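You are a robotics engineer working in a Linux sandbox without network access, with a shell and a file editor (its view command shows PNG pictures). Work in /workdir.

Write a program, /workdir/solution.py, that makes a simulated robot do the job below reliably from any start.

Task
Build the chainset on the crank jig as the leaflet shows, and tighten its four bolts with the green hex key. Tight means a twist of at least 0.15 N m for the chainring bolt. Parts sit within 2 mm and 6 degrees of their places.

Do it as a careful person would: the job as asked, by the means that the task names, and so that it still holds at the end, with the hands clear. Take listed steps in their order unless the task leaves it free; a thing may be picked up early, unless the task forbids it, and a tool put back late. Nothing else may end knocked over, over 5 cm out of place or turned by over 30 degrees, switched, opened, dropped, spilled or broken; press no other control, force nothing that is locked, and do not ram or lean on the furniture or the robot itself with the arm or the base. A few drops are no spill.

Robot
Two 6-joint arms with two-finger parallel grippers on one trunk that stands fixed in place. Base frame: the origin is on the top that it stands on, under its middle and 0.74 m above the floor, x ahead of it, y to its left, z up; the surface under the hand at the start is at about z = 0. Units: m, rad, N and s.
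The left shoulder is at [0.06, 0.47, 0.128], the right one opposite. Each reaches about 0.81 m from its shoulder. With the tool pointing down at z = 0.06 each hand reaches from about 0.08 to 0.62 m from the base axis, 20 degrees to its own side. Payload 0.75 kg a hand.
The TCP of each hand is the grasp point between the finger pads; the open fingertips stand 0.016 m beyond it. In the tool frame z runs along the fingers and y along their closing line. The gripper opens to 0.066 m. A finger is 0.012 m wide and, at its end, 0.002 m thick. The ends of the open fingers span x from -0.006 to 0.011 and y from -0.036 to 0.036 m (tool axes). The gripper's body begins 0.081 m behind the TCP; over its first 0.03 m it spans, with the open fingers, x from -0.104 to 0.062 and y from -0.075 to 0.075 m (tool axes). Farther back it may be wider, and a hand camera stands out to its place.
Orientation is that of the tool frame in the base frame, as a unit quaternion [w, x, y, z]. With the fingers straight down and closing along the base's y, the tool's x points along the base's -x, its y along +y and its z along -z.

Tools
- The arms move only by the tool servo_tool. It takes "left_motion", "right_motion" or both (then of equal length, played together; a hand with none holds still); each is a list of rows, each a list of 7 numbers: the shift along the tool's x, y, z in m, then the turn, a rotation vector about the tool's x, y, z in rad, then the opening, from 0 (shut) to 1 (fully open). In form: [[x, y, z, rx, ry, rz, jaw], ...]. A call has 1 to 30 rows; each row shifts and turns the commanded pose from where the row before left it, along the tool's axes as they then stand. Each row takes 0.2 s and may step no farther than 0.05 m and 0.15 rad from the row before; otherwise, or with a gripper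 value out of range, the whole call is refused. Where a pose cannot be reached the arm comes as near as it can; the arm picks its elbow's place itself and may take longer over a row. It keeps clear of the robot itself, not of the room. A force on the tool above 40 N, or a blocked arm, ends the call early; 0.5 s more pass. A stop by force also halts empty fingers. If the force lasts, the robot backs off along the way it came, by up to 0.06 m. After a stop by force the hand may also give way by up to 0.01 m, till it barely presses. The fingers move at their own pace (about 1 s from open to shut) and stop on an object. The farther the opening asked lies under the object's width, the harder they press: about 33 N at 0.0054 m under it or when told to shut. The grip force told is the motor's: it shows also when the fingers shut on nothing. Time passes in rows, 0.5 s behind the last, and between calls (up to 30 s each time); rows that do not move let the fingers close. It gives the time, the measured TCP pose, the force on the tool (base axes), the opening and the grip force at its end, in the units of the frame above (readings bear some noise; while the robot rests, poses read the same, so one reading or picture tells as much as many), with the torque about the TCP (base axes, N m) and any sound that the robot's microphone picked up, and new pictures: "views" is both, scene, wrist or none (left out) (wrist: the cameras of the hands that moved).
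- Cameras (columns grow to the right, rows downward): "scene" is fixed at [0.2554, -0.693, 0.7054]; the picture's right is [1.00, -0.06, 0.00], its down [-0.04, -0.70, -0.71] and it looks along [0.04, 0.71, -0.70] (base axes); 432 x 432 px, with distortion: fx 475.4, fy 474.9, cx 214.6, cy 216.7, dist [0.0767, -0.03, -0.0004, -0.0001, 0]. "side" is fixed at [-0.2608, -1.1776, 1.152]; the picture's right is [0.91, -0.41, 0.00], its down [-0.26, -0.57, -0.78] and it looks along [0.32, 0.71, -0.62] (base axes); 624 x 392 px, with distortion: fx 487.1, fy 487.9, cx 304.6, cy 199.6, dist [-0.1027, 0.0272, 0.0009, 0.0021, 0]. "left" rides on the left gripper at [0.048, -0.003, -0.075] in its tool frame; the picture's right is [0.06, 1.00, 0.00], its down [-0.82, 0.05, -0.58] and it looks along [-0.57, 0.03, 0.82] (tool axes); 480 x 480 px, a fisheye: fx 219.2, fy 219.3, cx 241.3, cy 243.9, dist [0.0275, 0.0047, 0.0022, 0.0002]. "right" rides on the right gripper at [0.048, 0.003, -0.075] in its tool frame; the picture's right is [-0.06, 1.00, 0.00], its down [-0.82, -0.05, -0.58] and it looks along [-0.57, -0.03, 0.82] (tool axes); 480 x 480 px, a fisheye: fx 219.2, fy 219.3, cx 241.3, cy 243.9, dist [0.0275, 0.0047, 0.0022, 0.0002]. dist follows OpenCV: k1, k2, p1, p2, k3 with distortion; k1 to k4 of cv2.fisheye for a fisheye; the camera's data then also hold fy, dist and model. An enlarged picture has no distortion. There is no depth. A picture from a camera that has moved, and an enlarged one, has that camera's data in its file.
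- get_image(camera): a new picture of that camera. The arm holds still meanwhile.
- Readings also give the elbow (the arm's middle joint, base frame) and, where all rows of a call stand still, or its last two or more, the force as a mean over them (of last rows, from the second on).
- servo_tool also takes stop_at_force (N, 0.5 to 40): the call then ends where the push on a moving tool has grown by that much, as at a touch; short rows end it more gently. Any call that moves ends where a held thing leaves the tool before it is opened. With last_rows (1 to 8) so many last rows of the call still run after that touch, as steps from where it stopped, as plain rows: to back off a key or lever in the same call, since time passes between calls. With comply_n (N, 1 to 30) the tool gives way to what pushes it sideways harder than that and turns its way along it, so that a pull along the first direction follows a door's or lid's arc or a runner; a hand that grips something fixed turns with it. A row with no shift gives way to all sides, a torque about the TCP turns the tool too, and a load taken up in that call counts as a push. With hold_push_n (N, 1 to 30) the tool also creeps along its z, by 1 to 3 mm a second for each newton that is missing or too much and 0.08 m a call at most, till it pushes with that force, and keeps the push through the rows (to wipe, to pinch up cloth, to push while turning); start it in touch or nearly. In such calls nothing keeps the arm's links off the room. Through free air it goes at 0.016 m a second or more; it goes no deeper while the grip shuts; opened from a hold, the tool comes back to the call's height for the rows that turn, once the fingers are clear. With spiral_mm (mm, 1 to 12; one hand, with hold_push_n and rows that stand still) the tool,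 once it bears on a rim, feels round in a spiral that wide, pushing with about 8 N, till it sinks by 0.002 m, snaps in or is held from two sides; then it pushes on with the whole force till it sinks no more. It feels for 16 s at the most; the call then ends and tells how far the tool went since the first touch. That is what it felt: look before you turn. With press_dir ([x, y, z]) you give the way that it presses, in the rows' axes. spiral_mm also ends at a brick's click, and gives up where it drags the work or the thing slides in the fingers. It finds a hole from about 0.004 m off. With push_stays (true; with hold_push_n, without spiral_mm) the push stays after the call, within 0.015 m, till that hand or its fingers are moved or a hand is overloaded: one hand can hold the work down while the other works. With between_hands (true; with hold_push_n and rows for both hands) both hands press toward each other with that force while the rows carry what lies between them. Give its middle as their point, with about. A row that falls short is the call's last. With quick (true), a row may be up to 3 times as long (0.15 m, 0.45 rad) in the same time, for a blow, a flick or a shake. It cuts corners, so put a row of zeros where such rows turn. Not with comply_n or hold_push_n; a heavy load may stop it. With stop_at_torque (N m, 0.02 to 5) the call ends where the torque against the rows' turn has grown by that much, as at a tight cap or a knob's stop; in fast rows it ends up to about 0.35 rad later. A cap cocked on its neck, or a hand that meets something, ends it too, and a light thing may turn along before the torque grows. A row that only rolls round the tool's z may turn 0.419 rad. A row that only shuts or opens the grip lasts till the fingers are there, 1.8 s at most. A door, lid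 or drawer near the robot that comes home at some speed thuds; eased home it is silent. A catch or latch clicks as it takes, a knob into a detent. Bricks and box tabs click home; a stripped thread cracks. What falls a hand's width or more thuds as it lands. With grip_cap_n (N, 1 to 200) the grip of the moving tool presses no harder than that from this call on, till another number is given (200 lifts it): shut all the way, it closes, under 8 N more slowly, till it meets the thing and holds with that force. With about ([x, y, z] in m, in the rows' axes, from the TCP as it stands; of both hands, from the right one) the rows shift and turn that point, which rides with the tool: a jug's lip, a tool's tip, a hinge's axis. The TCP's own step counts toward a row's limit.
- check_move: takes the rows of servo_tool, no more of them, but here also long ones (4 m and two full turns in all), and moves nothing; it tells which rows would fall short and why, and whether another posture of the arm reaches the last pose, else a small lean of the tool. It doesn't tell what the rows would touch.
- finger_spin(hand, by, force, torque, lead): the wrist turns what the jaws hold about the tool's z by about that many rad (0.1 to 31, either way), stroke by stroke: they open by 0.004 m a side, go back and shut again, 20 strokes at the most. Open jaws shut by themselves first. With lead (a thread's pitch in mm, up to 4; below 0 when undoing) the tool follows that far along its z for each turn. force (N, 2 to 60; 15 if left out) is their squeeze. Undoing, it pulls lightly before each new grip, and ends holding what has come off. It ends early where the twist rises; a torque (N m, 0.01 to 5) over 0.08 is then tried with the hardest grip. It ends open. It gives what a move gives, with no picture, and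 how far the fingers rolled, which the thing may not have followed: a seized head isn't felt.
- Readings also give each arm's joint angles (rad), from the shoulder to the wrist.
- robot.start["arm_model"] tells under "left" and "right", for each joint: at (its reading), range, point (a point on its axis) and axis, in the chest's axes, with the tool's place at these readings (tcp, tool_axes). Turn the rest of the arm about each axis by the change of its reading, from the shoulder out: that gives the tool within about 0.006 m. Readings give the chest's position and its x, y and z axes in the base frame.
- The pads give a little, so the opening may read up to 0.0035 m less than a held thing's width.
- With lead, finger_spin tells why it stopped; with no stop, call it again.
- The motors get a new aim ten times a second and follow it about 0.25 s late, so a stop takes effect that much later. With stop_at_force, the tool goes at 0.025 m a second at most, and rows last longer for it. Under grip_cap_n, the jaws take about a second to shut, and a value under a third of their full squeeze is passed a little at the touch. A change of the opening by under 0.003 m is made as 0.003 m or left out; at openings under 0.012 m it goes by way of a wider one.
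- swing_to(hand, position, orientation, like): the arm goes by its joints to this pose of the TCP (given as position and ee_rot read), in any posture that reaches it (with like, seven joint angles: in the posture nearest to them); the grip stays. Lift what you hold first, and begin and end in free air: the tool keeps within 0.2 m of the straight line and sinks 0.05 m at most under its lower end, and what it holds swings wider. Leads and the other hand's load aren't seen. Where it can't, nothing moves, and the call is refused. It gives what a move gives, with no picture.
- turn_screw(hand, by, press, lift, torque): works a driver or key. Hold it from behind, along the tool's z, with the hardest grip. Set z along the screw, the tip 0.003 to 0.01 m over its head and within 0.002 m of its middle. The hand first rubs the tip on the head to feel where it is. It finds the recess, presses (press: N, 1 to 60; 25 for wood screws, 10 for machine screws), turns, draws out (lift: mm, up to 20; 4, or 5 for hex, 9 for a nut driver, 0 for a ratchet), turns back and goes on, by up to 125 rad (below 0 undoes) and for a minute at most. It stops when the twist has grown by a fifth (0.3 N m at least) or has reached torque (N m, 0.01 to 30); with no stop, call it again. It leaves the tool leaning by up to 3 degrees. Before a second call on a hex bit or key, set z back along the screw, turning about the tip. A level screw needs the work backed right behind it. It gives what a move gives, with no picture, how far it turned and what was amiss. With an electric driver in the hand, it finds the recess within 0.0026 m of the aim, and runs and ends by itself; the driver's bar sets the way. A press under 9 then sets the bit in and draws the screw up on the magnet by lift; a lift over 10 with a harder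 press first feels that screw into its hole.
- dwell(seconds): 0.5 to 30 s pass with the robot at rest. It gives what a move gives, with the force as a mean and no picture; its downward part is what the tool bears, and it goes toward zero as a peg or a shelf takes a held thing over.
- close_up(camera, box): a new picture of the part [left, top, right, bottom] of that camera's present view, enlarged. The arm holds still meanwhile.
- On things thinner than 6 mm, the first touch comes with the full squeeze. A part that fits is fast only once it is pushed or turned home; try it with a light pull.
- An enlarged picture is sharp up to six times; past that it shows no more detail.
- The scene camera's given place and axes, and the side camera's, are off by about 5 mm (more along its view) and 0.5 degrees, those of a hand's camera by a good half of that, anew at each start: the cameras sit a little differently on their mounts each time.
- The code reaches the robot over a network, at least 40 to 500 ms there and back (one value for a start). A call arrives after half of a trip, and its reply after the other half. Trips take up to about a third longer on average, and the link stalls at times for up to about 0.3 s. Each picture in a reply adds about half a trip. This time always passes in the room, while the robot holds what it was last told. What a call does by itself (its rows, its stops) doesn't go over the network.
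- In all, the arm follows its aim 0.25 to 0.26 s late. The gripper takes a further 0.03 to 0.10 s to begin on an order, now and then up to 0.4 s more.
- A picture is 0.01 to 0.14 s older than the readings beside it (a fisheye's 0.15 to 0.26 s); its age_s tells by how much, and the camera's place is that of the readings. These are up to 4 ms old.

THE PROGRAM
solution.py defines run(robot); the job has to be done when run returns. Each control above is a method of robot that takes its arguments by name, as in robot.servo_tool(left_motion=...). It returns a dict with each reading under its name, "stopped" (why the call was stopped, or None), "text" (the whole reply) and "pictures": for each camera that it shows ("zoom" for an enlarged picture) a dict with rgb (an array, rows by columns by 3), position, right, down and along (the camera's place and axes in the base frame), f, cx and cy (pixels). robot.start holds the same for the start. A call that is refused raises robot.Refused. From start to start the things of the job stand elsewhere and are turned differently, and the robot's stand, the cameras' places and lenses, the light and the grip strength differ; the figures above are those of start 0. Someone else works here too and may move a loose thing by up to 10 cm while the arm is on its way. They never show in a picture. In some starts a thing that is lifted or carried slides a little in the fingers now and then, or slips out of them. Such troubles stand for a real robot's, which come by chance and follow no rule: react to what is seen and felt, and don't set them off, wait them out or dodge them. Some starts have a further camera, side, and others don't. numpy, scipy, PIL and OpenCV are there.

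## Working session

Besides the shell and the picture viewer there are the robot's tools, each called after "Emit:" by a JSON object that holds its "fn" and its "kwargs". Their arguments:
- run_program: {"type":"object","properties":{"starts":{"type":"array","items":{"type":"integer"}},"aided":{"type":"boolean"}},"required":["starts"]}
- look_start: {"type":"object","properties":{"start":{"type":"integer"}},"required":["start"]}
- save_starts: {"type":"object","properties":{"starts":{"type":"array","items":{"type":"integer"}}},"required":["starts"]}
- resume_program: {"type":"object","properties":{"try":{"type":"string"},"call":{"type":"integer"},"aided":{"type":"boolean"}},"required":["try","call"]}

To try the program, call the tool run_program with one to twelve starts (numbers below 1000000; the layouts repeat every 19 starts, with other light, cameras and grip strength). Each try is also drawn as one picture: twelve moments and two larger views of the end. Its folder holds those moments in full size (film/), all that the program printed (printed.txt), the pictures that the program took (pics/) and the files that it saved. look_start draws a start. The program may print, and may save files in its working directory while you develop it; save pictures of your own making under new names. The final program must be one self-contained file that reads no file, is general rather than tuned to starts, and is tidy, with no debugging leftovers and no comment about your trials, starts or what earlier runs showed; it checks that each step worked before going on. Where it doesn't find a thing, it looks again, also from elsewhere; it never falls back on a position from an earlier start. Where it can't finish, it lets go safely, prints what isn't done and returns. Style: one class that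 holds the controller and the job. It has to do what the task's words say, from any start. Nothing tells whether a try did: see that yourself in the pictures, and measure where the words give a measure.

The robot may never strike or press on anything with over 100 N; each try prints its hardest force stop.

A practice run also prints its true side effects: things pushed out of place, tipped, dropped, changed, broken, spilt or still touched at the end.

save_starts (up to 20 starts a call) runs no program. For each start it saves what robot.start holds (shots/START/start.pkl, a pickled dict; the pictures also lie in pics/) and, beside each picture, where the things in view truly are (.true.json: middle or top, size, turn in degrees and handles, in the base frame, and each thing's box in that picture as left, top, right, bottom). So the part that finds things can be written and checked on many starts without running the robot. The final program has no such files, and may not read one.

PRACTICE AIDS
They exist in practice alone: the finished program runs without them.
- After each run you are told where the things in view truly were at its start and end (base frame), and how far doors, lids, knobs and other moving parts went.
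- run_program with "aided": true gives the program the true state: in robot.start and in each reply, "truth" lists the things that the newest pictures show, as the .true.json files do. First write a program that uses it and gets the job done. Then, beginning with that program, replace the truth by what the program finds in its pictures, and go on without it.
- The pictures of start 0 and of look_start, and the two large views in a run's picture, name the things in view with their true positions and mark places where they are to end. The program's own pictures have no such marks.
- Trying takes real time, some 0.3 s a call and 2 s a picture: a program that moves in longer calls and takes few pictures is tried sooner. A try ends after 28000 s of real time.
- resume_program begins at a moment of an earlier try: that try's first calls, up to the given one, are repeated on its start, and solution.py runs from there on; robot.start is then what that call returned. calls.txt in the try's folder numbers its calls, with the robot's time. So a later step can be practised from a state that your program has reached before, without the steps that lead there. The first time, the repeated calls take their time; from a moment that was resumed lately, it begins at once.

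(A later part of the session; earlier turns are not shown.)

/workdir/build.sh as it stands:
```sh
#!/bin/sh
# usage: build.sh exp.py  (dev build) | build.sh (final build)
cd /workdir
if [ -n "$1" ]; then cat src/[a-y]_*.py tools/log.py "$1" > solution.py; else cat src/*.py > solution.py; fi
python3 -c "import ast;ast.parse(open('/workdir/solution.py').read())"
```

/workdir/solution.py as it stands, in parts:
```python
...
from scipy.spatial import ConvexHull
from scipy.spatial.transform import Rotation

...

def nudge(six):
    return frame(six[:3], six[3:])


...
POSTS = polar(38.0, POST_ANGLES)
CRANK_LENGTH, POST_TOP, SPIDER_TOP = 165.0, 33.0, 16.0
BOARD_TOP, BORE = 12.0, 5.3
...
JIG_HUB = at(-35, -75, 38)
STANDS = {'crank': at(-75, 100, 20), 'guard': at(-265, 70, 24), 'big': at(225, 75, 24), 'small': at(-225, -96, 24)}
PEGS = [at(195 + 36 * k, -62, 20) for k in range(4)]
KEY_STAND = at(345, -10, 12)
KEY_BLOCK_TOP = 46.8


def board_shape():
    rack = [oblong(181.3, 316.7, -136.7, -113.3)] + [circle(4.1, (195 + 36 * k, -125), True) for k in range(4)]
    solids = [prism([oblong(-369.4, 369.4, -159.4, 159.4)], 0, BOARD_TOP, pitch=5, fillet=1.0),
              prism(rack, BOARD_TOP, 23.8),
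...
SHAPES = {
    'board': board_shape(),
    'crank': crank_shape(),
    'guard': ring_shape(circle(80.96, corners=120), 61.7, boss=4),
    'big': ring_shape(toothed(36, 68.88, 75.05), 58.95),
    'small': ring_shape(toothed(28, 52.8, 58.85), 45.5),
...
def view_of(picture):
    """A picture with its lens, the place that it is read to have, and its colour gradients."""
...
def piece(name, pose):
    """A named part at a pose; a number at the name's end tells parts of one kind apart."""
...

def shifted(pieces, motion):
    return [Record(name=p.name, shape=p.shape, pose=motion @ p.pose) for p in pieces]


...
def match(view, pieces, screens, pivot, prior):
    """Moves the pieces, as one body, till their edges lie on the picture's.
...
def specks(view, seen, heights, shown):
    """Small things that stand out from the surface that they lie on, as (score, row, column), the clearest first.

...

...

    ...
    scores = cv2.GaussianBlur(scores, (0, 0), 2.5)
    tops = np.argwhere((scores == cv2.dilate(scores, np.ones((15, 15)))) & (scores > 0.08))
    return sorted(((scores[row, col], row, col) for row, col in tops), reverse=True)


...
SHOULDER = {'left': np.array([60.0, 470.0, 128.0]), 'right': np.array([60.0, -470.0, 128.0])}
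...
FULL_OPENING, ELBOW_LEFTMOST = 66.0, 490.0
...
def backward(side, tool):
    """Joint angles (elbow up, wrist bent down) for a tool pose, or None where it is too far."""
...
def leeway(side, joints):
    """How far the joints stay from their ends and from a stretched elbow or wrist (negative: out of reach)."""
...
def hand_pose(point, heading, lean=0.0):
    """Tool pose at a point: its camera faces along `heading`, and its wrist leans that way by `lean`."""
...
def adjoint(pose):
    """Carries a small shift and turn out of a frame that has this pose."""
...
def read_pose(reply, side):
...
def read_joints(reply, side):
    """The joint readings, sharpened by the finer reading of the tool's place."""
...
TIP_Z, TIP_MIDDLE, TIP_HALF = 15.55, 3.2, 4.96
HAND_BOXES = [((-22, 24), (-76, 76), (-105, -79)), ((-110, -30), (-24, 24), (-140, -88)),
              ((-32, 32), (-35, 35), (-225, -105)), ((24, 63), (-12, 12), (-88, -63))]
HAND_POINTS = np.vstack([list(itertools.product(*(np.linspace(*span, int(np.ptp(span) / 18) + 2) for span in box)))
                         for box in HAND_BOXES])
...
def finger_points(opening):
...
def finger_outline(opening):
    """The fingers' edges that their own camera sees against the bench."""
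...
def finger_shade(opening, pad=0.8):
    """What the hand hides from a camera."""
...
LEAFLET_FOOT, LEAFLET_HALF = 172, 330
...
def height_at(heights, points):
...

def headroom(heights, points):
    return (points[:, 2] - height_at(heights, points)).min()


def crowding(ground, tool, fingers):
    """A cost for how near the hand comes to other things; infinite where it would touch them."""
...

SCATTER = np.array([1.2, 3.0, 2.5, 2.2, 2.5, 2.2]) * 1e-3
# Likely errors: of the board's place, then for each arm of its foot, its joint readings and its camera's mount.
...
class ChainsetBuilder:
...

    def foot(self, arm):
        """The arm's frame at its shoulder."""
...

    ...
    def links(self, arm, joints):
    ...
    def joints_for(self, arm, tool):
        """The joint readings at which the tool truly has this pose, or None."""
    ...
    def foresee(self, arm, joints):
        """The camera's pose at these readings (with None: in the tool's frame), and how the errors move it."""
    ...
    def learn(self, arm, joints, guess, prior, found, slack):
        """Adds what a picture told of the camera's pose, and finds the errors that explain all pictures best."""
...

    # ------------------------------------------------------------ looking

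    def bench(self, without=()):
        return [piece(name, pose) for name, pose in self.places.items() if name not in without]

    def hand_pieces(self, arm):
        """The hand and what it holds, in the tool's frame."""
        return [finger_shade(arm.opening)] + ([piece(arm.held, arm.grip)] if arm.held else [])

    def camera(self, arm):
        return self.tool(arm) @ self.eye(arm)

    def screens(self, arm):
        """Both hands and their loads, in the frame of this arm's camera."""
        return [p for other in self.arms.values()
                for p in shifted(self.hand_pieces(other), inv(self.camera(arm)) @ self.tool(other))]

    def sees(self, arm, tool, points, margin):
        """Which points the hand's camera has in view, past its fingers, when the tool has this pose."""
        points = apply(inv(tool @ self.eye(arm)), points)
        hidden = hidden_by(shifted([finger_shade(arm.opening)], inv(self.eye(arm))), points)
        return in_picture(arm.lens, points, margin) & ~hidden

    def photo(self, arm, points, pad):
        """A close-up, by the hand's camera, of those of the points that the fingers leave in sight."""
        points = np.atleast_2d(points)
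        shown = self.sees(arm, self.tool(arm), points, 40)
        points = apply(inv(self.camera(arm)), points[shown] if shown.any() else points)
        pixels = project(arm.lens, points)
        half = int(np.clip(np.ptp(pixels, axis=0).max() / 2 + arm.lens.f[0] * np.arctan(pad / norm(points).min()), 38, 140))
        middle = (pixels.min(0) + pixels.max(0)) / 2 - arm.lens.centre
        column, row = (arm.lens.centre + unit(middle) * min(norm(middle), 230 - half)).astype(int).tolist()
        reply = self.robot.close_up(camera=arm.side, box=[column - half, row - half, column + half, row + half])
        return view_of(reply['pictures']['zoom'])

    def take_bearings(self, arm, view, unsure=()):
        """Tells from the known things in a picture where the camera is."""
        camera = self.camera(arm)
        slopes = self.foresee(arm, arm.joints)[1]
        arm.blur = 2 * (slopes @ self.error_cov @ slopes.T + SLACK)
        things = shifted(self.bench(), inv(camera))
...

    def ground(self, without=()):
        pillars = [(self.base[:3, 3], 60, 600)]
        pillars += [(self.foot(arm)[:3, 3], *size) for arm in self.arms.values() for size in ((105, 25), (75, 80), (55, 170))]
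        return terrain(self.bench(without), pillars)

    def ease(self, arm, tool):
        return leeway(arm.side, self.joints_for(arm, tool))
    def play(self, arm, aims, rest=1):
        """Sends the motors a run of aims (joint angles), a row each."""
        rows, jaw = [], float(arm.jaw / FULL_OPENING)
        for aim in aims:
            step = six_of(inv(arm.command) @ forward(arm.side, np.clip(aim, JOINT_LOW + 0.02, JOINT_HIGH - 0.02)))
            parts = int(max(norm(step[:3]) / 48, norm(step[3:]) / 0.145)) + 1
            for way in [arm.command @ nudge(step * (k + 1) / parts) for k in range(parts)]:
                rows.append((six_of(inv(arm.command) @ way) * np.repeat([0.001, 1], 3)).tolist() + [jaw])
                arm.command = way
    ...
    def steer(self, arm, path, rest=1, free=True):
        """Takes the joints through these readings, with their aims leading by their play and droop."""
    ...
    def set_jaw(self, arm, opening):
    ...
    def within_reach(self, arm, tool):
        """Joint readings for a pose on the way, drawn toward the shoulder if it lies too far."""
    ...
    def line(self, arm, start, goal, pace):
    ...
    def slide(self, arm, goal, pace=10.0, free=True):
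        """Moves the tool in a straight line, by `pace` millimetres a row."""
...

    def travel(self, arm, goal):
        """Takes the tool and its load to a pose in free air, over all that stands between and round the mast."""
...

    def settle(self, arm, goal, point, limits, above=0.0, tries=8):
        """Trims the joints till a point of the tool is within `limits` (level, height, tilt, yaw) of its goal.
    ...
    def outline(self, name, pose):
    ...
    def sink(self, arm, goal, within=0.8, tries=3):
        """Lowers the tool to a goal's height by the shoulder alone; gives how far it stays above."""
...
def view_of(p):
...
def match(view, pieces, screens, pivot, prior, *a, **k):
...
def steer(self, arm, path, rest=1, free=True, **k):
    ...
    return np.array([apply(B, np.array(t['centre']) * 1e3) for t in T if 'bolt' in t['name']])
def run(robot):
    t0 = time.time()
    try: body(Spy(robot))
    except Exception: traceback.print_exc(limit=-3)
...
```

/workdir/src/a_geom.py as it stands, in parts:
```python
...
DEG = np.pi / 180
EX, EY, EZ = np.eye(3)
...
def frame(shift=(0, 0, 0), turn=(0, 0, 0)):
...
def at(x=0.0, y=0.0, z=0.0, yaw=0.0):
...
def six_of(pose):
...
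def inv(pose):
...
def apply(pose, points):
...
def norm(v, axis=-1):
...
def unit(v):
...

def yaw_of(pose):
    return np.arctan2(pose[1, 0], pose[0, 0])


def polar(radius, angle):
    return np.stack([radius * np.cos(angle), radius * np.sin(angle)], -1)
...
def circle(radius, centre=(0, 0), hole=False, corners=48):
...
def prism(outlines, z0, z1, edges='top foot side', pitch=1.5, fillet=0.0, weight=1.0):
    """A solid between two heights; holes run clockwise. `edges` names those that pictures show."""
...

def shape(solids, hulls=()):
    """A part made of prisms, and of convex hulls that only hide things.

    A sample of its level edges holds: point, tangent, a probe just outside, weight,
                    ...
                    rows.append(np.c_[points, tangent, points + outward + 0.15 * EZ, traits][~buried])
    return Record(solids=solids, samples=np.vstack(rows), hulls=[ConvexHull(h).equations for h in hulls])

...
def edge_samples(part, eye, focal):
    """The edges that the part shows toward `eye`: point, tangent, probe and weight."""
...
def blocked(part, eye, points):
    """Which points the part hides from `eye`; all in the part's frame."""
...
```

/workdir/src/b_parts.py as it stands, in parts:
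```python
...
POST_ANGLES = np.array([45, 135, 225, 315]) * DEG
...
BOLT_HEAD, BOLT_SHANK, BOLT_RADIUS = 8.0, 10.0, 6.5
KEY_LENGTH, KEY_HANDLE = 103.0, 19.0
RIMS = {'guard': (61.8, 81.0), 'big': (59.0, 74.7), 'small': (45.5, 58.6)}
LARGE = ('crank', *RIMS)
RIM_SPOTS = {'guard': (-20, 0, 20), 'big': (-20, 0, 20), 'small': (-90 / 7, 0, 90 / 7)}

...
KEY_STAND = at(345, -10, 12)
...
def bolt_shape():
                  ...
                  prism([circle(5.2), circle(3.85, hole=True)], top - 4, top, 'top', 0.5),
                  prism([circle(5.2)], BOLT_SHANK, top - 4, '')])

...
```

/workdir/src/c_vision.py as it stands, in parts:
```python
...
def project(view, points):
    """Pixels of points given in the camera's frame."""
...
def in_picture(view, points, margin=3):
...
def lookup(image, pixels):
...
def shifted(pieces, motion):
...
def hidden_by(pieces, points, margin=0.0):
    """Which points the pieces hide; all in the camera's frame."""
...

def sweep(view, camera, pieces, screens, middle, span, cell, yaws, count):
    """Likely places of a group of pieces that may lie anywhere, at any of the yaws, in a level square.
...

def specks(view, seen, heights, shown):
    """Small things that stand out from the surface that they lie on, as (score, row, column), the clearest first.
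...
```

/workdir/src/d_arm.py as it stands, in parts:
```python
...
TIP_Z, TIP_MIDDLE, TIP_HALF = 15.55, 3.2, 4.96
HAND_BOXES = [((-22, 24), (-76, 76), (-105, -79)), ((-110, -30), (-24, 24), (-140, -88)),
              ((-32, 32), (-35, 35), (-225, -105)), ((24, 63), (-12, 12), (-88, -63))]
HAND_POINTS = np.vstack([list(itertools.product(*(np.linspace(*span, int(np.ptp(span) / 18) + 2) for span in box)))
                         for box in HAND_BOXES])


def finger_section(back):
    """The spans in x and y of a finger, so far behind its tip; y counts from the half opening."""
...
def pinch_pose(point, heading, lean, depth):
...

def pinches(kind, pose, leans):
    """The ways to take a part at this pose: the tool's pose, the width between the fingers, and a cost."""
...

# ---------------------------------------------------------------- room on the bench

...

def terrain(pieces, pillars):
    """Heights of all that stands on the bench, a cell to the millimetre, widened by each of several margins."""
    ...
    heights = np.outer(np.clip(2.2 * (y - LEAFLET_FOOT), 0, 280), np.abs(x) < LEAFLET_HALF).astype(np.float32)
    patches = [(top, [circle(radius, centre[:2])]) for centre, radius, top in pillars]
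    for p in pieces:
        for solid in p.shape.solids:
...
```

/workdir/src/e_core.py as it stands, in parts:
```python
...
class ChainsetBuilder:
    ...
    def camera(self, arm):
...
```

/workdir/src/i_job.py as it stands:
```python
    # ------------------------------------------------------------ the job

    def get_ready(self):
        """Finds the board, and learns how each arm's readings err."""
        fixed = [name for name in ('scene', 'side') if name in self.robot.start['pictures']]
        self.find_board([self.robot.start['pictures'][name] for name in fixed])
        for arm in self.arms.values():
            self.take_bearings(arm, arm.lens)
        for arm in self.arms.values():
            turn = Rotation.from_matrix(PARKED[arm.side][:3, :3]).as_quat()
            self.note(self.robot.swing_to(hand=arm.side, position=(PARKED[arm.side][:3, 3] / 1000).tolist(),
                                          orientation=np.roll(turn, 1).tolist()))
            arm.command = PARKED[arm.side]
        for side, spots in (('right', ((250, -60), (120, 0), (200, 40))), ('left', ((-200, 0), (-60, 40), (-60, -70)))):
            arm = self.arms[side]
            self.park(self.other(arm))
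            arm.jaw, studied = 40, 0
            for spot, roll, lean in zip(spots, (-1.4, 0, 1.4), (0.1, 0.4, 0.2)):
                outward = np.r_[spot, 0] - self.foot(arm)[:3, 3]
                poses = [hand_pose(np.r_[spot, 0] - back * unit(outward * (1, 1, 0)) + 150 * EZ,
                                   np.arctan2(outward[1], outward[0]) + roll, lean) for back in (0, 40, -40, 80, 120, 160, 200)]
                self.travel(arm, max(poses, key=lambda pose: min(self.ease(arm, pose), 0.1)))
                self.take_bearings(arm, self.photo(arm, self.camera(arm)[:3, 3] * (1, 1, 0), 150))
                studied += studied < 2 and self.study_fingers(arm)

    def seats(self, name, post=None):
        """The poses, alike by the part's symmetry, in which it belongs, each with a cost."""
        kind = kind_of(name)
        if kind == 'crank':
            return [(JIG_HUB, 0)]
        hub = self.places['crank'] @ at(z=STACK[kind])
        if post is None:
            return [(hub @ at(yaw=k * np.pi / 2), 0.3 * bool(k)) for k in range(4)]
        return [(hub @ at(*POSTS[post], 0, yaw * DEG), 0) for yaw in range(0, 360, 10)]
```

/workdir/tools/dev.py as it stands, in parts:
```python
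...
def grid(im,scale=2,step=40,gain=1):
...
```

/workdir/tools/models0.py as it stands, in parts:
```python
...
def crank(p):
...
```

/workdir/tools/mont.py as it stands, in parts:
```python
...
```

```bash
cd /workdir && grep -h TURN runs/01[7-9]_*/trace.txt runs/020_*/trace.txt | cut -c1-100 | awk 'NR%2==1' | head -50; grep -h -E "TIP|OVER|SET|SUNK|ROLL|END|DEEP|TIGHT" runs/017_*/trace.txt | cut -c1-220; grep -h -v match runs/014_*/trace.txt | cut -c1-330 | tail -22
```

```text
[403] TURN -1.78 0.01 [-0.11, 0.03, 0.08] 14.90 ["left joints allow a turn about the tool's z of: [4
[405] TURN -1.72 0.01 [-0.05, 0.03, 0.04] 14.90 ["left joints allow a turn about the tool's z of: [4
[407] TURN -1.66 0.01 [-0.01, 0.0, 0.03] 14.90 ["left joints allow a turn about the tool's z of: [4.
[409] TURN -1.59 0.01 [-0.05, -0.04, -0.01] 14.90 ["left joints allow a turn about the tool's z of: 
[411] TURN -1.53 0.01 [-0.08, -0.02, 0.07] 14.90 ["left joints allow a turn about the tool's z of: [
[413] TURN -1.49 0.02 [-0.12, -0.05, 0.2] 14.90 ["left joints allow a turn about the tool's z of: [4
[415] TURN -1.43 0.02 [-0.07, 0.03, 0.2] 14.90 ["left joints allow a turn about the tool's z of: [4.
[404] TURN -1.745 lag 6.8 [0.04, 0.0, 0.06] 14.90 ([], None) [('bolt', -135.0), (' key', 43.0)]
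[407] TURN -1.623 lag 5.1 [0.05, -0.01, 0.02] 14.90 ([], None) [('bolt', -143.0), (' key', 36.0)]
[410] TURN -1.510 lag 11.8 [0.02, 0.14, 0.24] 14.90 ([], None) [('bolt', -149.0), (' key', 29.0)]
[413] TURN -1.398 lag 20.1 [-0.05, 0.15, 0.23] 14.90 ([], None) [('bolt', -155.0), (' key', 23.0)]
[416] TURN -1.279 lag 20.9 [-0.03, 0.13, 0.34] 14.90 ([], None) [('bolt', -160.0), (' key', 17.0)]
[419] TURN -1.169 lag 30.5 [-0.04, 0.1, 0.42] 14.90 ([], None) [('bolt', -166.0), (' key', 11.0)]
[422] TURN -1.057 lag 38.4 [-0.01, 0.08, 0.47] 14.90 ([], None) [('bolt', -171.0), (' key', 5.0)]
[425] TURN -0.939 lag 41.1 [-0.09, 0.05, 0.56] 15.20 ([], None) [('bolt', -177.0), (' key', -1.0)]
[428] TURN -0.825 lag 46.3 [-0.13, 0.03, 0.66] 15.20 ([], None) [('bolt', 177.0), (' key', -7.0)]
[431] TURN -0.775 lag 16.9 [-0.05, 0.03, 0.37] 15.50 ([], None) [('bolt', 174.0), (' key', -10.0)]
[434] TURN -0.838 lag -0.4 [0.04, 0.03, -0.03] 14.90 ([], None) [('bolt', 174.0), (' key', -8.0)]
[437] TURN -0.913 lag -5.5 [0.21, 0.01, -0.01] 14.90 ([], None) [('bolt', 175.0), (' key', -4.0)]
[386] TIP [ 1.45  0.63 97.8 ] was [ 0.86  1.74 99.99] [array([ 0.4 ,  0.45, -0.65]), array([-0.35,  0.03,  0.36]), array([-0.26, -0.2 ,  0.01]), array([ 0.21, -0.28,  0.28])]
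[388] OVER [-1.97  0.76  4.13] axis [-0.3   0.36] roll -2.39 [1.8, -0.8, 2.2] [0.08, 0.09, -0.01] 
[391] SET [0.76 0.36 3.9 ] axis [-0.74  0.19] roll -2.39 [1.2, -0.3, 1.2] [0.11, 0.04, -0.03] [ 0.06 -0.13  0.03]
[394] SUNK [ 0.03 -0.36 -0.85] axis [-0.17  0.26] roll -2.39 [-2.2, 4.8, 2.2] [-0.01, -0.03, -0.03] 
[396] ROLL [-0.12 -0.33 -4.21] axis [0.83 0.68] roll -1.80 [0.4, -0.4, 0.6] [0.05, 0.03, 0.08] 
[398] END [-0.05 -0.31 -4.24] axis [1.   0.78] roll -1.80 [0.4, -0.4, 0.6] [0.05, 0.03, 0.08] [-0.1  -0.29  0.  ]
[401] DEEP [-0.02 -0.24 -4.49] axis [1.14 0.44] roll -1.80 [-2.7, 4.3, 4.3] [-0.02, -0.04, -0.02] [-0.1  -0.29  0.01]
[418] TIGHT [-0.29 -0.19 -4.64] axis [1.56 0.31] roll -1.40 [-1.7, 2.4, 5.5] [-0.06, -0.03, 0.21] [-0.35 -0.64  0.21]
[318] RESTORED /workdir/runs/013_start0/ck_bolt3in.pkl 0.30
[322] A bolt z 69.42 0.67 tool [ -1.35   0.11 -24.51   0.35   0.17   0.41] [-2.8, 4.0, -0.6] 462.00
[324] B bolt z 69.26 0.70 tool [-0.19  1.   -3.36 -0.09  0.15  0.38] [1.0, -0.5, 1.9] 463.80
[325]   settle left True 1 [ 0.2  -0.13  0.67]
[326] C bolt z 69.24 0.68 tool [-0.   -0.14 -0.5   0.19 -0.04 -0.04] [1.9, -2.0, 2.5] 465.20
[327] CHECKPOINT spin 327 clock 466.30
[329] SPUN bolt z 67.82 0.57 tool [  2.47  -0.71   5.49  -0.3   -0.32 -18.05] [1.4, -1.4, 0.5] 493.40
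[331] SPUN bolt z 66.85 0.52 tool [ -0.57   1.64   3.37  -1.14  -0.06 127.47] [1.4, -1.6, 0.4] 533.10
[333] SPUN bolt z 62.42 0.60 tool [  0.19  -0.77   3.09  -1.44   0.06 144.52] [0.2, -0.3, 0.0] 601.50
[335] UP bolt z 62.43 0.56 tool [  3.17  -0.94  -8.83   0.97   0.96 144.47] [-0.8, 1.5, -2.1] 602.80
[336] CHECKPOINT spun 336 clock 604.10
```

```bash
cd /workdir && sed -n '/^def body/,$p' runs/014_start0/solution.py; python3 - <<'EOF'
import pickle
L=pickle.load(open('/workdir/runs/014_start0/log.pkl','rb'))
for l in L:
    if l['kind']=='finger_spin': print(l['kw'],list(l['r'].keys())); print([x for x in l['r']['text'].split('\n') if not x.startswith(('left_','right_','chest')) and 'so far' not in x])
EOF
```

```text
def body(robot):
    global SURE
    c=restore(robot,'/workdir/runs/013_*/ck_bolt3in.pkl'); SURE=0.2
    arm=c.arms['left']; name='bolt3'; seat=c.places['crank']@at(*POSTS[1],POST_TOP-2); c.places[name]=seat
    c.park(c.other(arm)); arm.jaw=30
    out=seat[:3,3]-c.foot(arm)[:3,3]
    goal=hand_pose(apply(seat,(0,0,BOLT_SHANK+1.5+TIP_Z)),np.arctan2(out[1],out[0]))
    def look(tag):
        v=c.photo(arm,c.outline(name,seat),25); c.take_bearings(arm,v,[name]); p,s=c.measure(arm,v,name,c.places[name],(.1,.1,3,.01,.01,.01))
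        c.places[name]=seat@at(z=(p-seat)[2,3])
        say(tag,'bolt z',p[2,3],s,'tool',six_of(inv(goal)@c.tool(arm))*D6,robot.last['left_contact_force'],robot.last['clock'])
    c.travel(arm,at(z=25)@goal); look('A')
    c.slide(arm,at(z=4)@goal); look('B')
    c.settle(arm,goal,(0,0,TIP_Z),(.6,1,.02,.1),tries=4); look('C')
    c.play(arm,[],1); checkpoint(c,'spin')
    for by in (6,12,31):
        r=c.note(robot.finger_spin(hand='left',by=by,lead=1.25)); print([l for l in r['text'].split('\n') if not l.startswith(('left_','right_','chest'))], r['stopped'])
        look('SPUN')
    c.note(robot.swing_to(hand='left',position=(np.array(r['left_position'])+[0,0,.03]).tolist(),orientation=r['left_ee_rot']))
    arm.command=at(z=30)@read_pose(r,'left'); look('UP')
    c.play(arm,[],1); checkpoint(c,'spun')
{'hand': 'left', 'by': 6, 'lead': 1.25} ['stopped', 'text', 'clock', 'left_position', 'left_ee_rot', 'left_contact_force', 'left_mean force', 'left_moment', 'left_opening', 'left_grip_force', 'left_joint angles', 'left_elbow', 'right_position', 'right_ee_rot', 'right_contact_force', 'right_mean force', 'right_moment', 'right_opening', 'right_grip_force', 'right_joint angles', 'right_elbow', 'chest position', 'chest axes', 'fingers rolled', 'strokes']
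['clock: 493.4', 'fingers rolled: 6.004', 'strokes: 4']
{'hand': 'left', 'by': 12, 'lead': 1.25} ['stopped', 'text', 'clock', 'left_position', 'left_ee_rot', 'left_contact_force', 'left_mean force', 'left_moment', 'left_opening', 'left_grip_force', 'left_joint angles', 'left_elbow', 'right_position', 'right_ee_rot', 'right_contact_force', 'right_mean force', 'right_moment', 'right_opening', 'right_grip_force', 'right_joint angles', 'right_elbow', 'chest position', 'chest axes', 'fingers rolled', 'strokes']
['clock: 533.1', 'fingers rolled: 12.008', 'strokes: 5']
{'hand': 'left', 'by': 31, 'lead': 1.25} ['stopped', 'text', 'clock', 'left_position', 'left_ee_rot', 'left_contact_force', 'left_mean force', 'left_moment', 'left_opening', 'left_grip_force', 'left_joint angles', 'left_elbow', 'right_position', 'right_ee_rot', 'right_contact_force', 'right_mean force', 'right_moment', 'right_opening', 'right_grip_force', 'right_joint angles', 'right_elbow', 'chest position', 'chest axes', 'fingers rolled', 'strokes']
['clock: 601.5', 'fingers rolled: 19.199', 'strokes: 7']
```

```bash
cd /workdir && cp -r src /workdir/tools/src_ctx5 && python3 - <<'EOF'
import re
def sub(f,a,b,n=1):
    s=open(f).read(); assert s.count(a)>=1,(f,a); open(f,'w').write(s.replace(a,b) if n==0 else s.replace(a,b,n))
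def cut(f,a,b,new):
    s=open(f).read(); i=s.index(a); j=s.index(b,i) if b else len(s); open(f,'w').write(s[:i]+new+s[j:])
f='src/a_geom.py'
sub(f,'''def polar(radius, angle):''','''def apart(a, b, lever):
    """How far two poses differ, their turn counting as it moves the end of a lever."""
    return norm(six_of(inv(a) @ b) * np.repeat([1, lever], 3))


def bearing(vector):
    return np.arctan2(vector[1], vector[0])


def polar(radius, angle):''')
sub(f,'''def yaw_of(pose):
    return np.arctan2(pose[1, 0], pose[0, 0])


''','')
sub(f,'def shape(solids, hulls=()):','def shape(solids, hulls=(), streaks=()):')
sub(f,'''    """A part made of prisms, and of convex hulls that only hide things.
''','''    """A part made of prisms, and of convex hulls that only hide things; light glints along z at its `streaks`.
''')
sub(f,'''hulls=[ConvexHull(h).equations for h in hulls])''','''hulls=[ConvexHull(h).equations for h in hulls],
                  streaks=np.reshape(streaks, (-1, 3)))''')

f='src/b_parts.py'
sub(f,"LARGE = ('crank', *RIMS)\n","LARGE, ROUND = ('crank', *RIMS), ('spacer', 'bolt')\n")
sub(f,'''                  prism([circle(5.2)], BOLT_SHANK, top - 4, '')])''','''                  prism([circle(5.2)], BOLT_SHANK, top - 4, '')],
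                 streaks=[(*spot, z) for spot in circle(BOLT_RADIUS, corners=120) for z in np.arange(11, 17.5, 0.8)])''')
cut(f,"}\nLYING =",None,'''    'mast': shape([prism([circle(60)], 0, 75, ''), prism([circle(38)], 75, 600, '')]),
    'foot': shape([prism([circle(radius)], 0, top, '') for radius, top in ((105, 25), (75, 80), (55, 170))]),
}
MIDDLES = {'crank': (50, 0, 6), **dict.fromkeys(RIMS, (0, 0, 1.5)), 'spacer': (0, 0, 2.5), 'bolt': (0, 0, 11),
           'key': (0, 0, 60)}
# How each part can rest on a level surface, and the yaws (in degrees) that tell its looks apart.
RESTS = {'crank': [(at(-50), range(0, 360, 4))],
         **dict.fromkeys(RIMS, [(at(), range(0, 90, 5))]),
         'spacer': [(at(), [0]), (frame((-2.5, 0, 8.25), EY * np.pi / 2), range(0, 180, 10))],
         'bolt': [(frame((-11, 0, BOLT_RADIUS), EY * np.pi / 2), range(0, 360, 10)),
                  (frame((-10.4, 0, 2.8), EY * 71 * DEG), range(0, 360, 10)), (frame(18 * EZ, EX * np.pi), [0])],
         'key': [(frame((-60, 0, 3.2), EY * 87 * DEG), range(0, 360, 4))]}


def kind_of(name):
    return name.rstrip('0123456789')


def holds(kind, pose):
    """Where a part at this pose can be pinched: point, closing direction, width, depths of the tips, and cost."""
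    if kind in ROUND:
        upright = abs(pose[2, 2]) > 0.7
        ways = [polar(1, a * DEG) for a in range(0, 180, 15)] if upright else [np.cross(EZ, pose[:3, 2])]
        if kind == 'spacer':
            return [(apply(pose, MIDDLES[kind]), way, 16.5, (3.5, 2.3), 0) for way in ways]
        found = [(apply(pose, (0, 0, BOLT_SHANK + BOLT_HEAD / 2)), way, 13, (5, 3.5), 0) for way in ways]
        return found + ([] if upright else [(apply(pose, (0, 0, 9)), pose[:3, 2], 18, (4,), 1.5)])
    if kind == 'crank':
        found = [((x, 0, 6), EY, 22.5, (8, 5.5), abs(x - 56) / 30) for x in (56, 70, 85)]
    else:
        inner, outer = RIMS[kind]
        found = [((*polar((inner + outer) / 2, a * DEG), 1.5), (*polar(1, a * DEG), 0), outer - inner, (5, 3, 1.4), 0.6)
                 for a in np.ravel(np.arange(0, 360, 90)[:, None] + RIM_SPOTS[kind])]
        if kind != 'small':
            found += [((*polar(45, a), 1.5), (*polar(1, a + np.pi / 2), 0), 19, (5, 3, 1.4), 0) for a in POST_ANGLES]
    return [(apply(pose, point), pose[:3, :3] @ closing, *rest) for point, closing, *rest in found]


def grip_of(kind, pose, tool):
    """A part's pose in the tool's frame; a round part is taken as turned with its x axis away from the wrist."""
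    if kind == 'spacer' and pose[:3, 2] @ tool[:3, 2] > 0:
        pose = pose @ frame(5 * EZ, EX * np.pi)
    if kind in ROUND:
        pose = pose @ at(yaw=bearing((inv(pose) @ tool)[:2, :3] @ (0.1, 0, 1)))
    return inv(tool) @ pose


''')

f='src/c_vision.py'
cut(f,"def sweep(","def specks(",'''def edge_field(view, pixels, shown):
    """Across which way (as a doubled angle) the colours change, in a picture that is laid out on a grid."""
    spacing = np.median(norm(np.array(np.gradient(pixels, axis=(0, 1)))).min(0)[shown])
    tones = np.log(lookup(cv2.GaussianBlur(view.rgb.astype(np.float32), (0, 0), max(0.8, 0.45 * spacing)), pixels) + 12)
    tones = 3 * tones - 2 * tones.mean(2, keepdims=True)
    east, north = (cv2.Scharr(tones, cv2.CV_32F, *order, scale=1 / 32) for order in ((1, 0), (0, 1)))
    clear = cv2.erode(shown.astype(np.float32), np.ones((5, 5))) / ((east ** 2 + north ** 2).mean(2) + 0.015 ** 2)
    return [cv2.GaussianBlur(part.mean(2) * clear, (0, 0), 0.6) for part in (east ** 2 - north ** 2, 2 * east * north)]


def edge_pattern(pieces, sight, focal, cell):
    """The edge field that pieces about the origin would leave on the plane z = 0 when seen from `sight`."""
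    rows = []
    for p in pieces:
        eye, streaks = apply(inv(p.pose), sight), p.shape.streaks
        streaks = streaks[unit(streaks * (1, 1, 0)) @ unit(eye) > 0.4]
        samples = edge_samples(p.shape, eye, focal)
        samples = samples[~blocked(p.shape, eye, samples[:, 6:9])]
        rows += [np.c_[apply(p.pose, streaks), np.tile([*p.pose[:3, 2], 0.4], (len(streaks), 1))],
                 np.c_[apply(p.pose, samples[:, :3]), samples[:, 3:6] @ p.pose[:3, :3].T, np.ones(len(samples))]]
    rows = np.vstack(rows)
    spots, tangents = ((v - v[:, 2:] * sight / sight[2])[:, :2] for v in (rows[:, :3], rows[:, 3:6]))
    spots = np.rint(spots / cell).astype(int)
    half = np.abs(spots).max()
    pattern = np.zeros((2 * half + 1, 2 * half + 1, 2), np.float32)
    pattern[spots[:, 1] + half, spots[:, 0] + half] = -polar(rows[:, 6], 2 * bearing(tangents.T))
    return pattern / norm(pattern).sum()


def level_grid(middle, span, cell):
    ticks = np.arange(-span, span + cell, cell)
    return np.dstack([*np.meshgrid(ticks, ticks), np.zeros((len(ticks),) * 2)]) + middle


def sweep(view, camera, pieces, screens, grid, poses, count):
    """Likely places of a group of pieces that has one of the poses, shifted to anywhere on a level grid.

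    `camera` and the screens are in the grid's frame. Gives the best few (score, pose).
    """
    seen = apply(inv(camera), grid)
    middle, cell, coarse = grid.mean((0, 1)), grid[0, 1, 0] - grid[0, 0, 0], seen[::2, ::2]
    covered = hidden_by(shifted(screens, inv(camera)), coarse.reshape(-1, 3)).reshape(coarse.shape[:2])
    shown = in_picture(view, seen) & (cv2.resize(covered.astype(np.uint8), seen.shape[:2]) == 0)
    if not shown.any():
        return []
    field, peaks = edge_field(view, project(view, seen), shown), []
    for pose in poses:
        pattern = edge_pattern(shifted(pieces, at(z=-middle[2]) @ pose), camera[:3, 3] - middle, view.f[0], cell)
        scores = sum(cv2.filter2D(field[k], -1, pattern[..., k], borderType=cv2.BORDER_CONSTANT) for k in (0, 1))
        tops = np.argwhere((scores == cv2.dilate(scores, np.ones((7, 7)))) & (scores > 0.5 * scores.max()))
        tops = sorted(tops, key=lambda top: -scores[top[0], top[1]])[:count]
        peaks += [(scores[row, col], at(*grid[row, col, :2]) @ pose) for row, col in tops]
    best = []
    for score, pose in sorted(peaks, key=lambda peak: -peak[0]):
        if len(best) < count and all(norm((pose - other)[:2, 3]) > 8 * cell for _, other in best):
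            best.append((score, pose))
    return best


''')

f='src/d_arm.py'
cut(f,"def pinches(","# ---------------------------------------------------------------- room",'''def pinches(kind, pose, from_top=False):
    """The ways to take a part at this pose: the tool's pose, the width between the fingers, and a cost.

    The key is taken by an end of its handle or, `from_top`, in line with its shaft.
    """
    if kind == 'key' and from_top:
        return [(pose @ at(z=KEY_LENGTH - 3, yaw=yaw * DEG) @ frame(turn=EX * np.pi), 16, 0) for yaw in (90, -90)]
    if kind == 'key':
        return [(pose @ at(yaw=end) @ at(0, 26, KEY_LENGTH - KEY_HANDLE / 2, slant * DEG) @ frame(turn=EX * np.pi / 2)
                 @ at(yaw=np.pi * (slant > 0)) @ at(-TIP_MIDDLE, 0, 4.5 - TIP_Z), KEY_HANDLE, abs(slant) / 100)
                for end, slant in itertools.product((0, np.pi), range(-90, 91, 10)) if abs(slant) >= 20]
    found = []
    for point, closing, width, depths, extra in holds(kind, pose):
        for flip, (lean, cost), depth in itertools.product((1, -1), LEANS[kind].items(), depths):
            tool = pinch_pose(point, bearing(closing) + flip * np.pi / 2, lean * DEG, depth)
            unseen = kind in LARGE and (inv(tool) @ pose)[0, 3] < -15
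            found.append((tool, width, extra + cost + 0.4 * (depths[0] - depth) + 2 * unseen))
    return found


''')
sub(f,'''def finger_section(back):''','''# The leans (in degrees) at which a part may be pinched, each with a cost.
LEANS = {**dict.fromkeys(LARGE, {0: 0, 15: 0.4, -15: 0.4, 25: 0.6, 35: 0.9, -30: 0.9}),
         'spacer': {30: 0, 35: 0.1, 38: 0.2, 20: 0.25, 10: 0.5, 0: 0.75, -45: 1, -55: 1, 50: 1.2},
         'bolt': {0: 0, 15: 0.1, -15: 0.1, 30: 0.2, -45: 0.2, -38: 0.3, -30: 0.5, 45: 1, 54: 1}}


def finger_section(back):''')
sub(f,"for box in HAND_BOXES])\n\n\n#","for box in HAND_BOXES])\n#")
sub(f,"def terrain(pieces, pillars):","def terrain(pieces):")
sub(f,"    patches = [(top, [circle(radius, centre[:2])]) for centre, radius, top in pillars]\n","    patches = []\n")
EOF
python3 - <<'EOF'
exec(open('/workdir/tools/dev.py').read())
for t,w,c in pinches('key',KEY_STAND)[:16]: print((inv(t)@KEY_STAND)[:3,3],c)
EOF
```

```text
[ 29.2  -93.5   11.05] 0.9
[ 28.81 -93.5   15.56] 0.8
[ 27.63 -93.5   19.94] 0.7
[ 25.72 -93.5   24.05] 0.6
[ 23.12 -93.5   27.76] 0.5
[ 19.91 -93.5   30.97] 0.4
[ 16.2  -93.5   33.57] 0.3
[ 12.09 -93.5   35.48] 0.2
[12.09 93.5  35.48] 0.2
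[16.2  93.5  33.57] 0.3
[19.91 93.5  30.97] 0.4
[23.12 93.5  27.76] 0.5
[25.72 93.5  24.05] 0.6
[27.63 93.5  19.94] 0.7
[28.81 93.5  15.56] 0.8
[29.2  93.5  11.05] 0.9
```

```bash
cd /workdir && cat > tools/ed.py <<'EOF'
def sub(f,a,b,n=1):
    s=open(f).read(); assert s.count(a)>=1,(f,a); open(f,'w').write(s.replace(a,b) if n==0 else s.replace(a,b,n))
def cut(f,a,b,new):
    s=open(f).read(); i=s.index(a); j=s.index(b,i) if b else len(s); open(f,'w').write(s[:i]+new+s[j:])
A,B,C,D,E,F,G,H,I,J=[f'/workdir/src/{n}.py' for n in 'a_geom b_parts c_vision d_arm e_core f_look g_move h_handle i_bolts j_job'.split()]
EOF
rm src/i_job.py; python3 - <<'EOF'
exec(open('/workdir/tools/ed.py').read())
sub(B,'''def holds(kind, pose):''','''def seats_of(kind, post=None):
    """The poses, alike by the part's symmetry, in which it belongs, each with a cost."""
    if kind not in STACK:
        return [(JIG_HUB if kind == 'crank' else KEY_STAND, 0)]
    if post is None:
        return [(JIG_HUB @ at(z=STACK[kind], yaw=k * np.pi / 2), 0.3 * bool(k)) for k in range(4)]
    return [(JIG_HUB @ at(*POSTS[post], STACK[kind], yaw * DEG), 0) for yaw in range(0, 360, 10)]


def holds(kind, pose):''')
sub(B,"KEY_BLOCK_TOP = 46.8\n","""KEY_BLOCK_TOP = 46.8
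RACK = np.array([249, -125, 24])
# Heights over the crank's foot; a bolt stands at its own before it is turned, and at BOLT_HOME when it is down.
STACK = {'guard': 16.0, 'big': 23.0, 'spacer': 26.0, 'small': 31.0, 'bolt': 31.0}
BOLT_HOME, PITCH = 24.2, 1.25
""")
sub(D,'''def pinches(kind, pose''','''def way_out(tool):
    """The way that open fingers leave what lies between them."""
    return EZ if abs(tool[2, 1]) < 0.7 else -tool[:3, 2]


def hands_apart(tool, other):
    points = np.vstack([HAND_POINTS, finger_points(30)[::3]])
    return cdist(apply(tool, points), apply(other, points)).min()


def pinches(kind, pose''')
sub(D,"HAND_BOXES = [","PADS = at(TIP_MIDDLE, 0, TIP_Z - 3)\nHAND_BOXES = [")
sub(A,"from scipy.spatial.transform","from scipy.spatial.distance import cdist\nfrom scipy.spatial.transform")

cut(E,"SCATTER = ","    def foot(",'''# ---------------------------------------------------------------- the robot's ways

# How far a joint lands from where it is sent.
SCATTER = np.array([1.2, 3.0, 2.5, 2.2, 2.5, 2.2]) * 1e-3
# Likely errors: of the board's place, then for each arm of its foot, its joint readings and its camera's mount.
ARM_ERRORS = np.r_[1.5, 1.5, 2, [0.004] * 3, 0.012, 0.02, 0.025, 0.04, 0.045, 0.045, [3] * 3, [0.006] * 3]
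ERRORS = np.r_[9, 9, 3, 0.003, 0.003, 0.014, ARM_ERRORS, ARM_ERRORS]
SLACK = np.diag(np.repeat([0.5, 0.003], 3) ** 2)
GRIP_DOUBT = np.diag([1.2, 0.7, 1.2, 0.025, 0.04, 0.025]) ** 2
SURE = 0.35
SHOULDER_ONLY = np.eye(6)[1]
PARKED = {'left': hand_pose((380, 390, 220), 0), 'right': hand_pose((340, -400, 240), 0)}

# For each kind of part: the points at which it is threaded on, how deep, from what heights it may be let fall home,
# how closely it is aimed (level, height, tilt, yaw), and how far above its seat it may seem once it is there.
FITS = {'crank': Record(bores=[(0, 0, 0), (CRANK_LENGTH, 0, 0)], entry=13, drops=(0, 3), aim=(0.9, 2, 0.014, 0.008), high=2.3),
        **{kind: Record(bores=np.c_[POSTS, np.zeros(4)], entry=POST_TOP - STACK[kind], drops=drops,
                        aim=(0.6, 1.5, 0.02, 0.008), high=high)
           for kind, drops, high in (('guard', (0, 3, 6), 2.3), ('big', (0, 2, 4), 2.3), ('small', (0,), 1.4))},
        'spacer': Record(bores=[(0, 0, 0)], entry=7, drops=(0, 1, 2.5), aim=(0.6, 1.5, 0.035, 0.1), high=4.5),
        'bolt': Record(bores=[(0, 0, 0)], entry=2, drops=(0,), aim=(0.6, 1.5, 0.035, 0.1), high=2.5),
        'key': Record(bores=[(0, 0, 0)], entry=35, drops=(0,), aim=(0.6, 1.5, 0.025, 0.1), high=5)}
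ORDER = [('crank', None), ('guard', None), ('big', None), ('spacer0', 1), ('spacer1', 2), ('spacer2', 0), ('spacer3', 3),
         ('small', None)]
BOLTS = {f'bolt{post}': post for post in (0, 2, 3, 1)}
TIGHT = 0.48


class ChainsetBuilder:
    """Both arms, what is known of the bench (in the board's frame), and the job.

    A step that goes amiss raises RuntimeError; `persist` then clears the hands and takes it up again.
    """

    def __init__(self, robot):
        self.robot = robot
        self.arms = {}
        for k, side in enumerate(SHOULDER):
            lens, read = view_of(robot.start['pictures'][side]), read_pose(robot.start, side)
            self.arms[side] = Record(side=side, slot=np.arange(18) + 6 + 18 * k, lens=lens, mount=inv(read) @ lens.read,
                                     command=read, jaw=FULL_OPENING, droop=np.zeros(6), trim=np.eye(4), blur=SLACK,
                                     held=None, grip=None, doubt=GRIP_DOUBT, watching=False)
        self.note(robot.start)
        self.base = np.eye(4)
        self.errors, self.error_cov = np.zeros(len(ERRORS)), np.diag(ERRORS ** 2)
        self.sightings = []
        self.places = {'board': np.eye(4), **STANDS, 'key': KEY_STAND, **{f'spacer{k}': PEGS[k] for k in range(4)}}
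        self.lost, self.seated = {}, set()

    # ------------------------------------------------------------ where the hands truly are

    def note(self, reply):
        for side, arm in self.arms.items():
            arm.joints = read_joints(reply, side)
            arm.opening = reply[side + '_opening'] * 1000
            arm.torque = reply[side + '_moment'][2]
        return reply

    def other(self, arm):
        return self.arms['left' if arm.side == 'right' else 'right']

''')

open(F,'w').write('''    # ------------------------------------------------------------ looking

    def bench(self, without=()):
        return [piece(name, pose) for name, pose in self.places.items() if name not in without]

    def fixtures(self):
        """The robot's own parts that stand on the table."""
        return [piece('mast', at(*self.base[:2, 3]))] + [piece('foot', at(*self.foot(arm)[:2, 3]))
                                                         for arm in self.arms.values()]

    def hands(self):
        """Both hands and their loads."""
        return [p for arm in self.arms.values()
                for p in shifted([finger_shade(arm.opening)] + ([piece(arm.held, arm.grip)] if arm.held else []),
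                                 self.tool(arm))]

    def screens(self, name=None):
        """All that can hide the named part."""
        return [p for p in self.hands() + self.bench() if p.name != name]

    def camera(self, arm):
        return self.tool(arm) @ self.eye(arm)

    def sees(self, arm, tool, points, margin):
        """Which points the hand's camera has in view, past its fingers, when the tool has this pose."""
        points = apply(inv(tool @ self.eye(arm)), points)
        hidden = hidden_by(shifted([finger_shade(arm.opening)], inv(self.eye(arm))), points)
        return (norm(project(arm.lens, points) - arm.lens.centre) < arm.lens.size[0] / 2 - margin) & ~hidden

    def photo(self, arm, points, pad):
        """A close-up, by the hand's camera, of those of the points that the fingers leave in sight."""
        points = np.atleast_2d(points)
        shown = self.sees(arm, self.tool(arm), points, 30)
        points = apply(inv(self.camera(arm)), points[shown] if shown.any() else points)
        pixels = project(arm.lens, points)
        half = int(np.clip(np.ptp(pixels, axis=0).max() / 2 + arm.lens.f[0] * np.arctan(pad / norm(points).min()), 38, 140))
        middle = (pixels.min(0) + pixels.max(0) - arm.lens.size) / 2
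        column, row = (arm.lens.size / 2 + unit(middle) * min(norm(middle), 232 - half)).astype(int).tolist()
        reply = self.robot.close_up(camera=arm.side, box=[column - half, row - half, column + half, row + half])
        return view_of(reply['pictures']['zoom'])

    def take_bearings(self, arm, view, unsure=(), bent=False):
        """Tells from the known things in a picture where the camera is; an arm `bent` by a touch teaches nothing."""
        camera = self.camera(arm)
        slopes = self.foresee(arm, arm.joints)[1]
        arm.blur = 2 * (slopes @ self.error_cov @ slopes.T + SLACK * (5 if bent else 1))
        screens = self.hands() + [p for p in self.bench() if p.name in unsure]
        found = match(view, shifted(self.bench(unsure), inv(camera)), shifted(screens, inv(camera)), np.eye(4), arm.blur)
        if found.score < 0.3 or found.count < 40:
            return
        if not bent:
            self.learn(arm, arm.joints, camera, arm.blur, found, SLACK)
        arm.trim = inv(self.links(arm, arm.joints)[-1]) @ camera @ inv(found.motion) @ inv(self.eye(arm))
        arm.blur = np.linalg.inv(np.linalg.inv(4 * found.cov) + np.linalg.inv(arm.blur))

    def study_fingers(self, arm):
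        """Tells from the fingers' outline how the camera sits on the hand."""
        view = self.photo(arm, apply(self.tool(arm), (0, 0, 0)), arm.opening + 12)
        mount = arm.slot[12:]
        prior = 2 * self.error_cov[np.ix_(mount, mount)] + SLACK
        found = match(view, shifted([finger_outline(arm.opening)], inv(self.eye(arm))), [], np.eye(4), prior)
        if found.score > 0.6:
            self.learn(arm, None, self.eye(arm), prior, found, 0.02 * SLACK)
            arm.trim = np.eye(4)
        return found.score > 0.6

    def find_board(self, pictures):
        """Tells from the fixed cameras' pictures where the robot stands from the board."""
        kit, trials = self.bench(), []
        for view in [view_of(picture) for name, picture in pictures.items() if name not in self.arms]:
            yaws = [at(yaw=yaw * DEG) for yaw in range(0, 360, 2)]
            for score, pose in sweep(view, view.read, kit, [], level_grid((350, 0, 18), 560, 4), yaws, 1):
                seen = inv(view.read) @ pose
                found = match(view, shifted(kit, seen), [], seen, np.diag([8, 8, 6, 0.01, 0.01, 0.025]) ** 2)
                trials.append((score + found.score, pose @ nudge(found.step)))
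        score, pose = max(trials, key=lambda trial: trial[0], default=(0, np.eye(4)))
        self.base = inv(at(*pose[:2, 3], 0, bearing(pose[:, 0])))
        return score > 0.42

    def measure(self, arm, view, name, guess, spread):
        """The pose of a part near a guess, and how well the picture bears it out."""
        back = inv(self.camera(arm))
        pivot = back @ frame(apply(guess, MIDDLES[kind_of(name)]))
        prior = np.diag(np.square(spread)) + adjoint(inv(pivot)) @ arm.blur @ adjoint(inv(pivot)).T
        found = match(view, [piece(name, back @ guess)], shifted(self.screens(name), back), pivot, prior)
        return inv(back) @ found.motion @ back @ guess, found.score

    def identify(self, arm, view, name, point, span):
        """As `measure`, for a part that rests in any way within `span` of a point."""
        kind, camera, heights = kind_of(name), self.camera(arm), self.ground([name])[0]
        levels, cell, spread = (2, 20, 42, 62), 2.2, (3, 3, 8, 0.08, 0.08, 0.05)
        if kind in ROUND:
            levels, areas = np.unique(height_at(heights, level_grid(point, 16, 1)), return_counts=True)
            levels, cell, spread = levels[(areas > 60) & (levels < 80)], 0.4, (0.4, 0.4, 0.2, 0.02, 0.02, 0.06)
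        trials = []
        for level in levels:
            ray = camera[:3, 3] - point
            grid = level_grid(point + ray * (level + 5 - point[2]) / ray[2], span + 30 * cell, cell)
            poses = [at(z=level, yaw=yaw * DEG) @ rest for rest, yaws in RESTS[kind] for yaw in yaws]
            for score, pose in sweep(view, camera, [piece(name, np.eye(4))], self.screens(name), grid, poses, 2):
                under = height_at(heights, circle(4.5, apply(pose, MIDDLES[kind])[:2]))
                if kind not in ROUND or np.mean(under == level) > 0.25:
                    trials.append((score, pose))
        found = [(None, 0.0)]
        for score, pose in sorted(trials, key=lambda trial: -trial[0])[:1 if kind in ROUND else 3]:
            pose, fit = self.measure(arm, view, name, pose, spread)
            found.append((pose, (score + fit) / 2 if kind == 'bolt' else fit))
        return max(found, key=lambda trial: trial[1])

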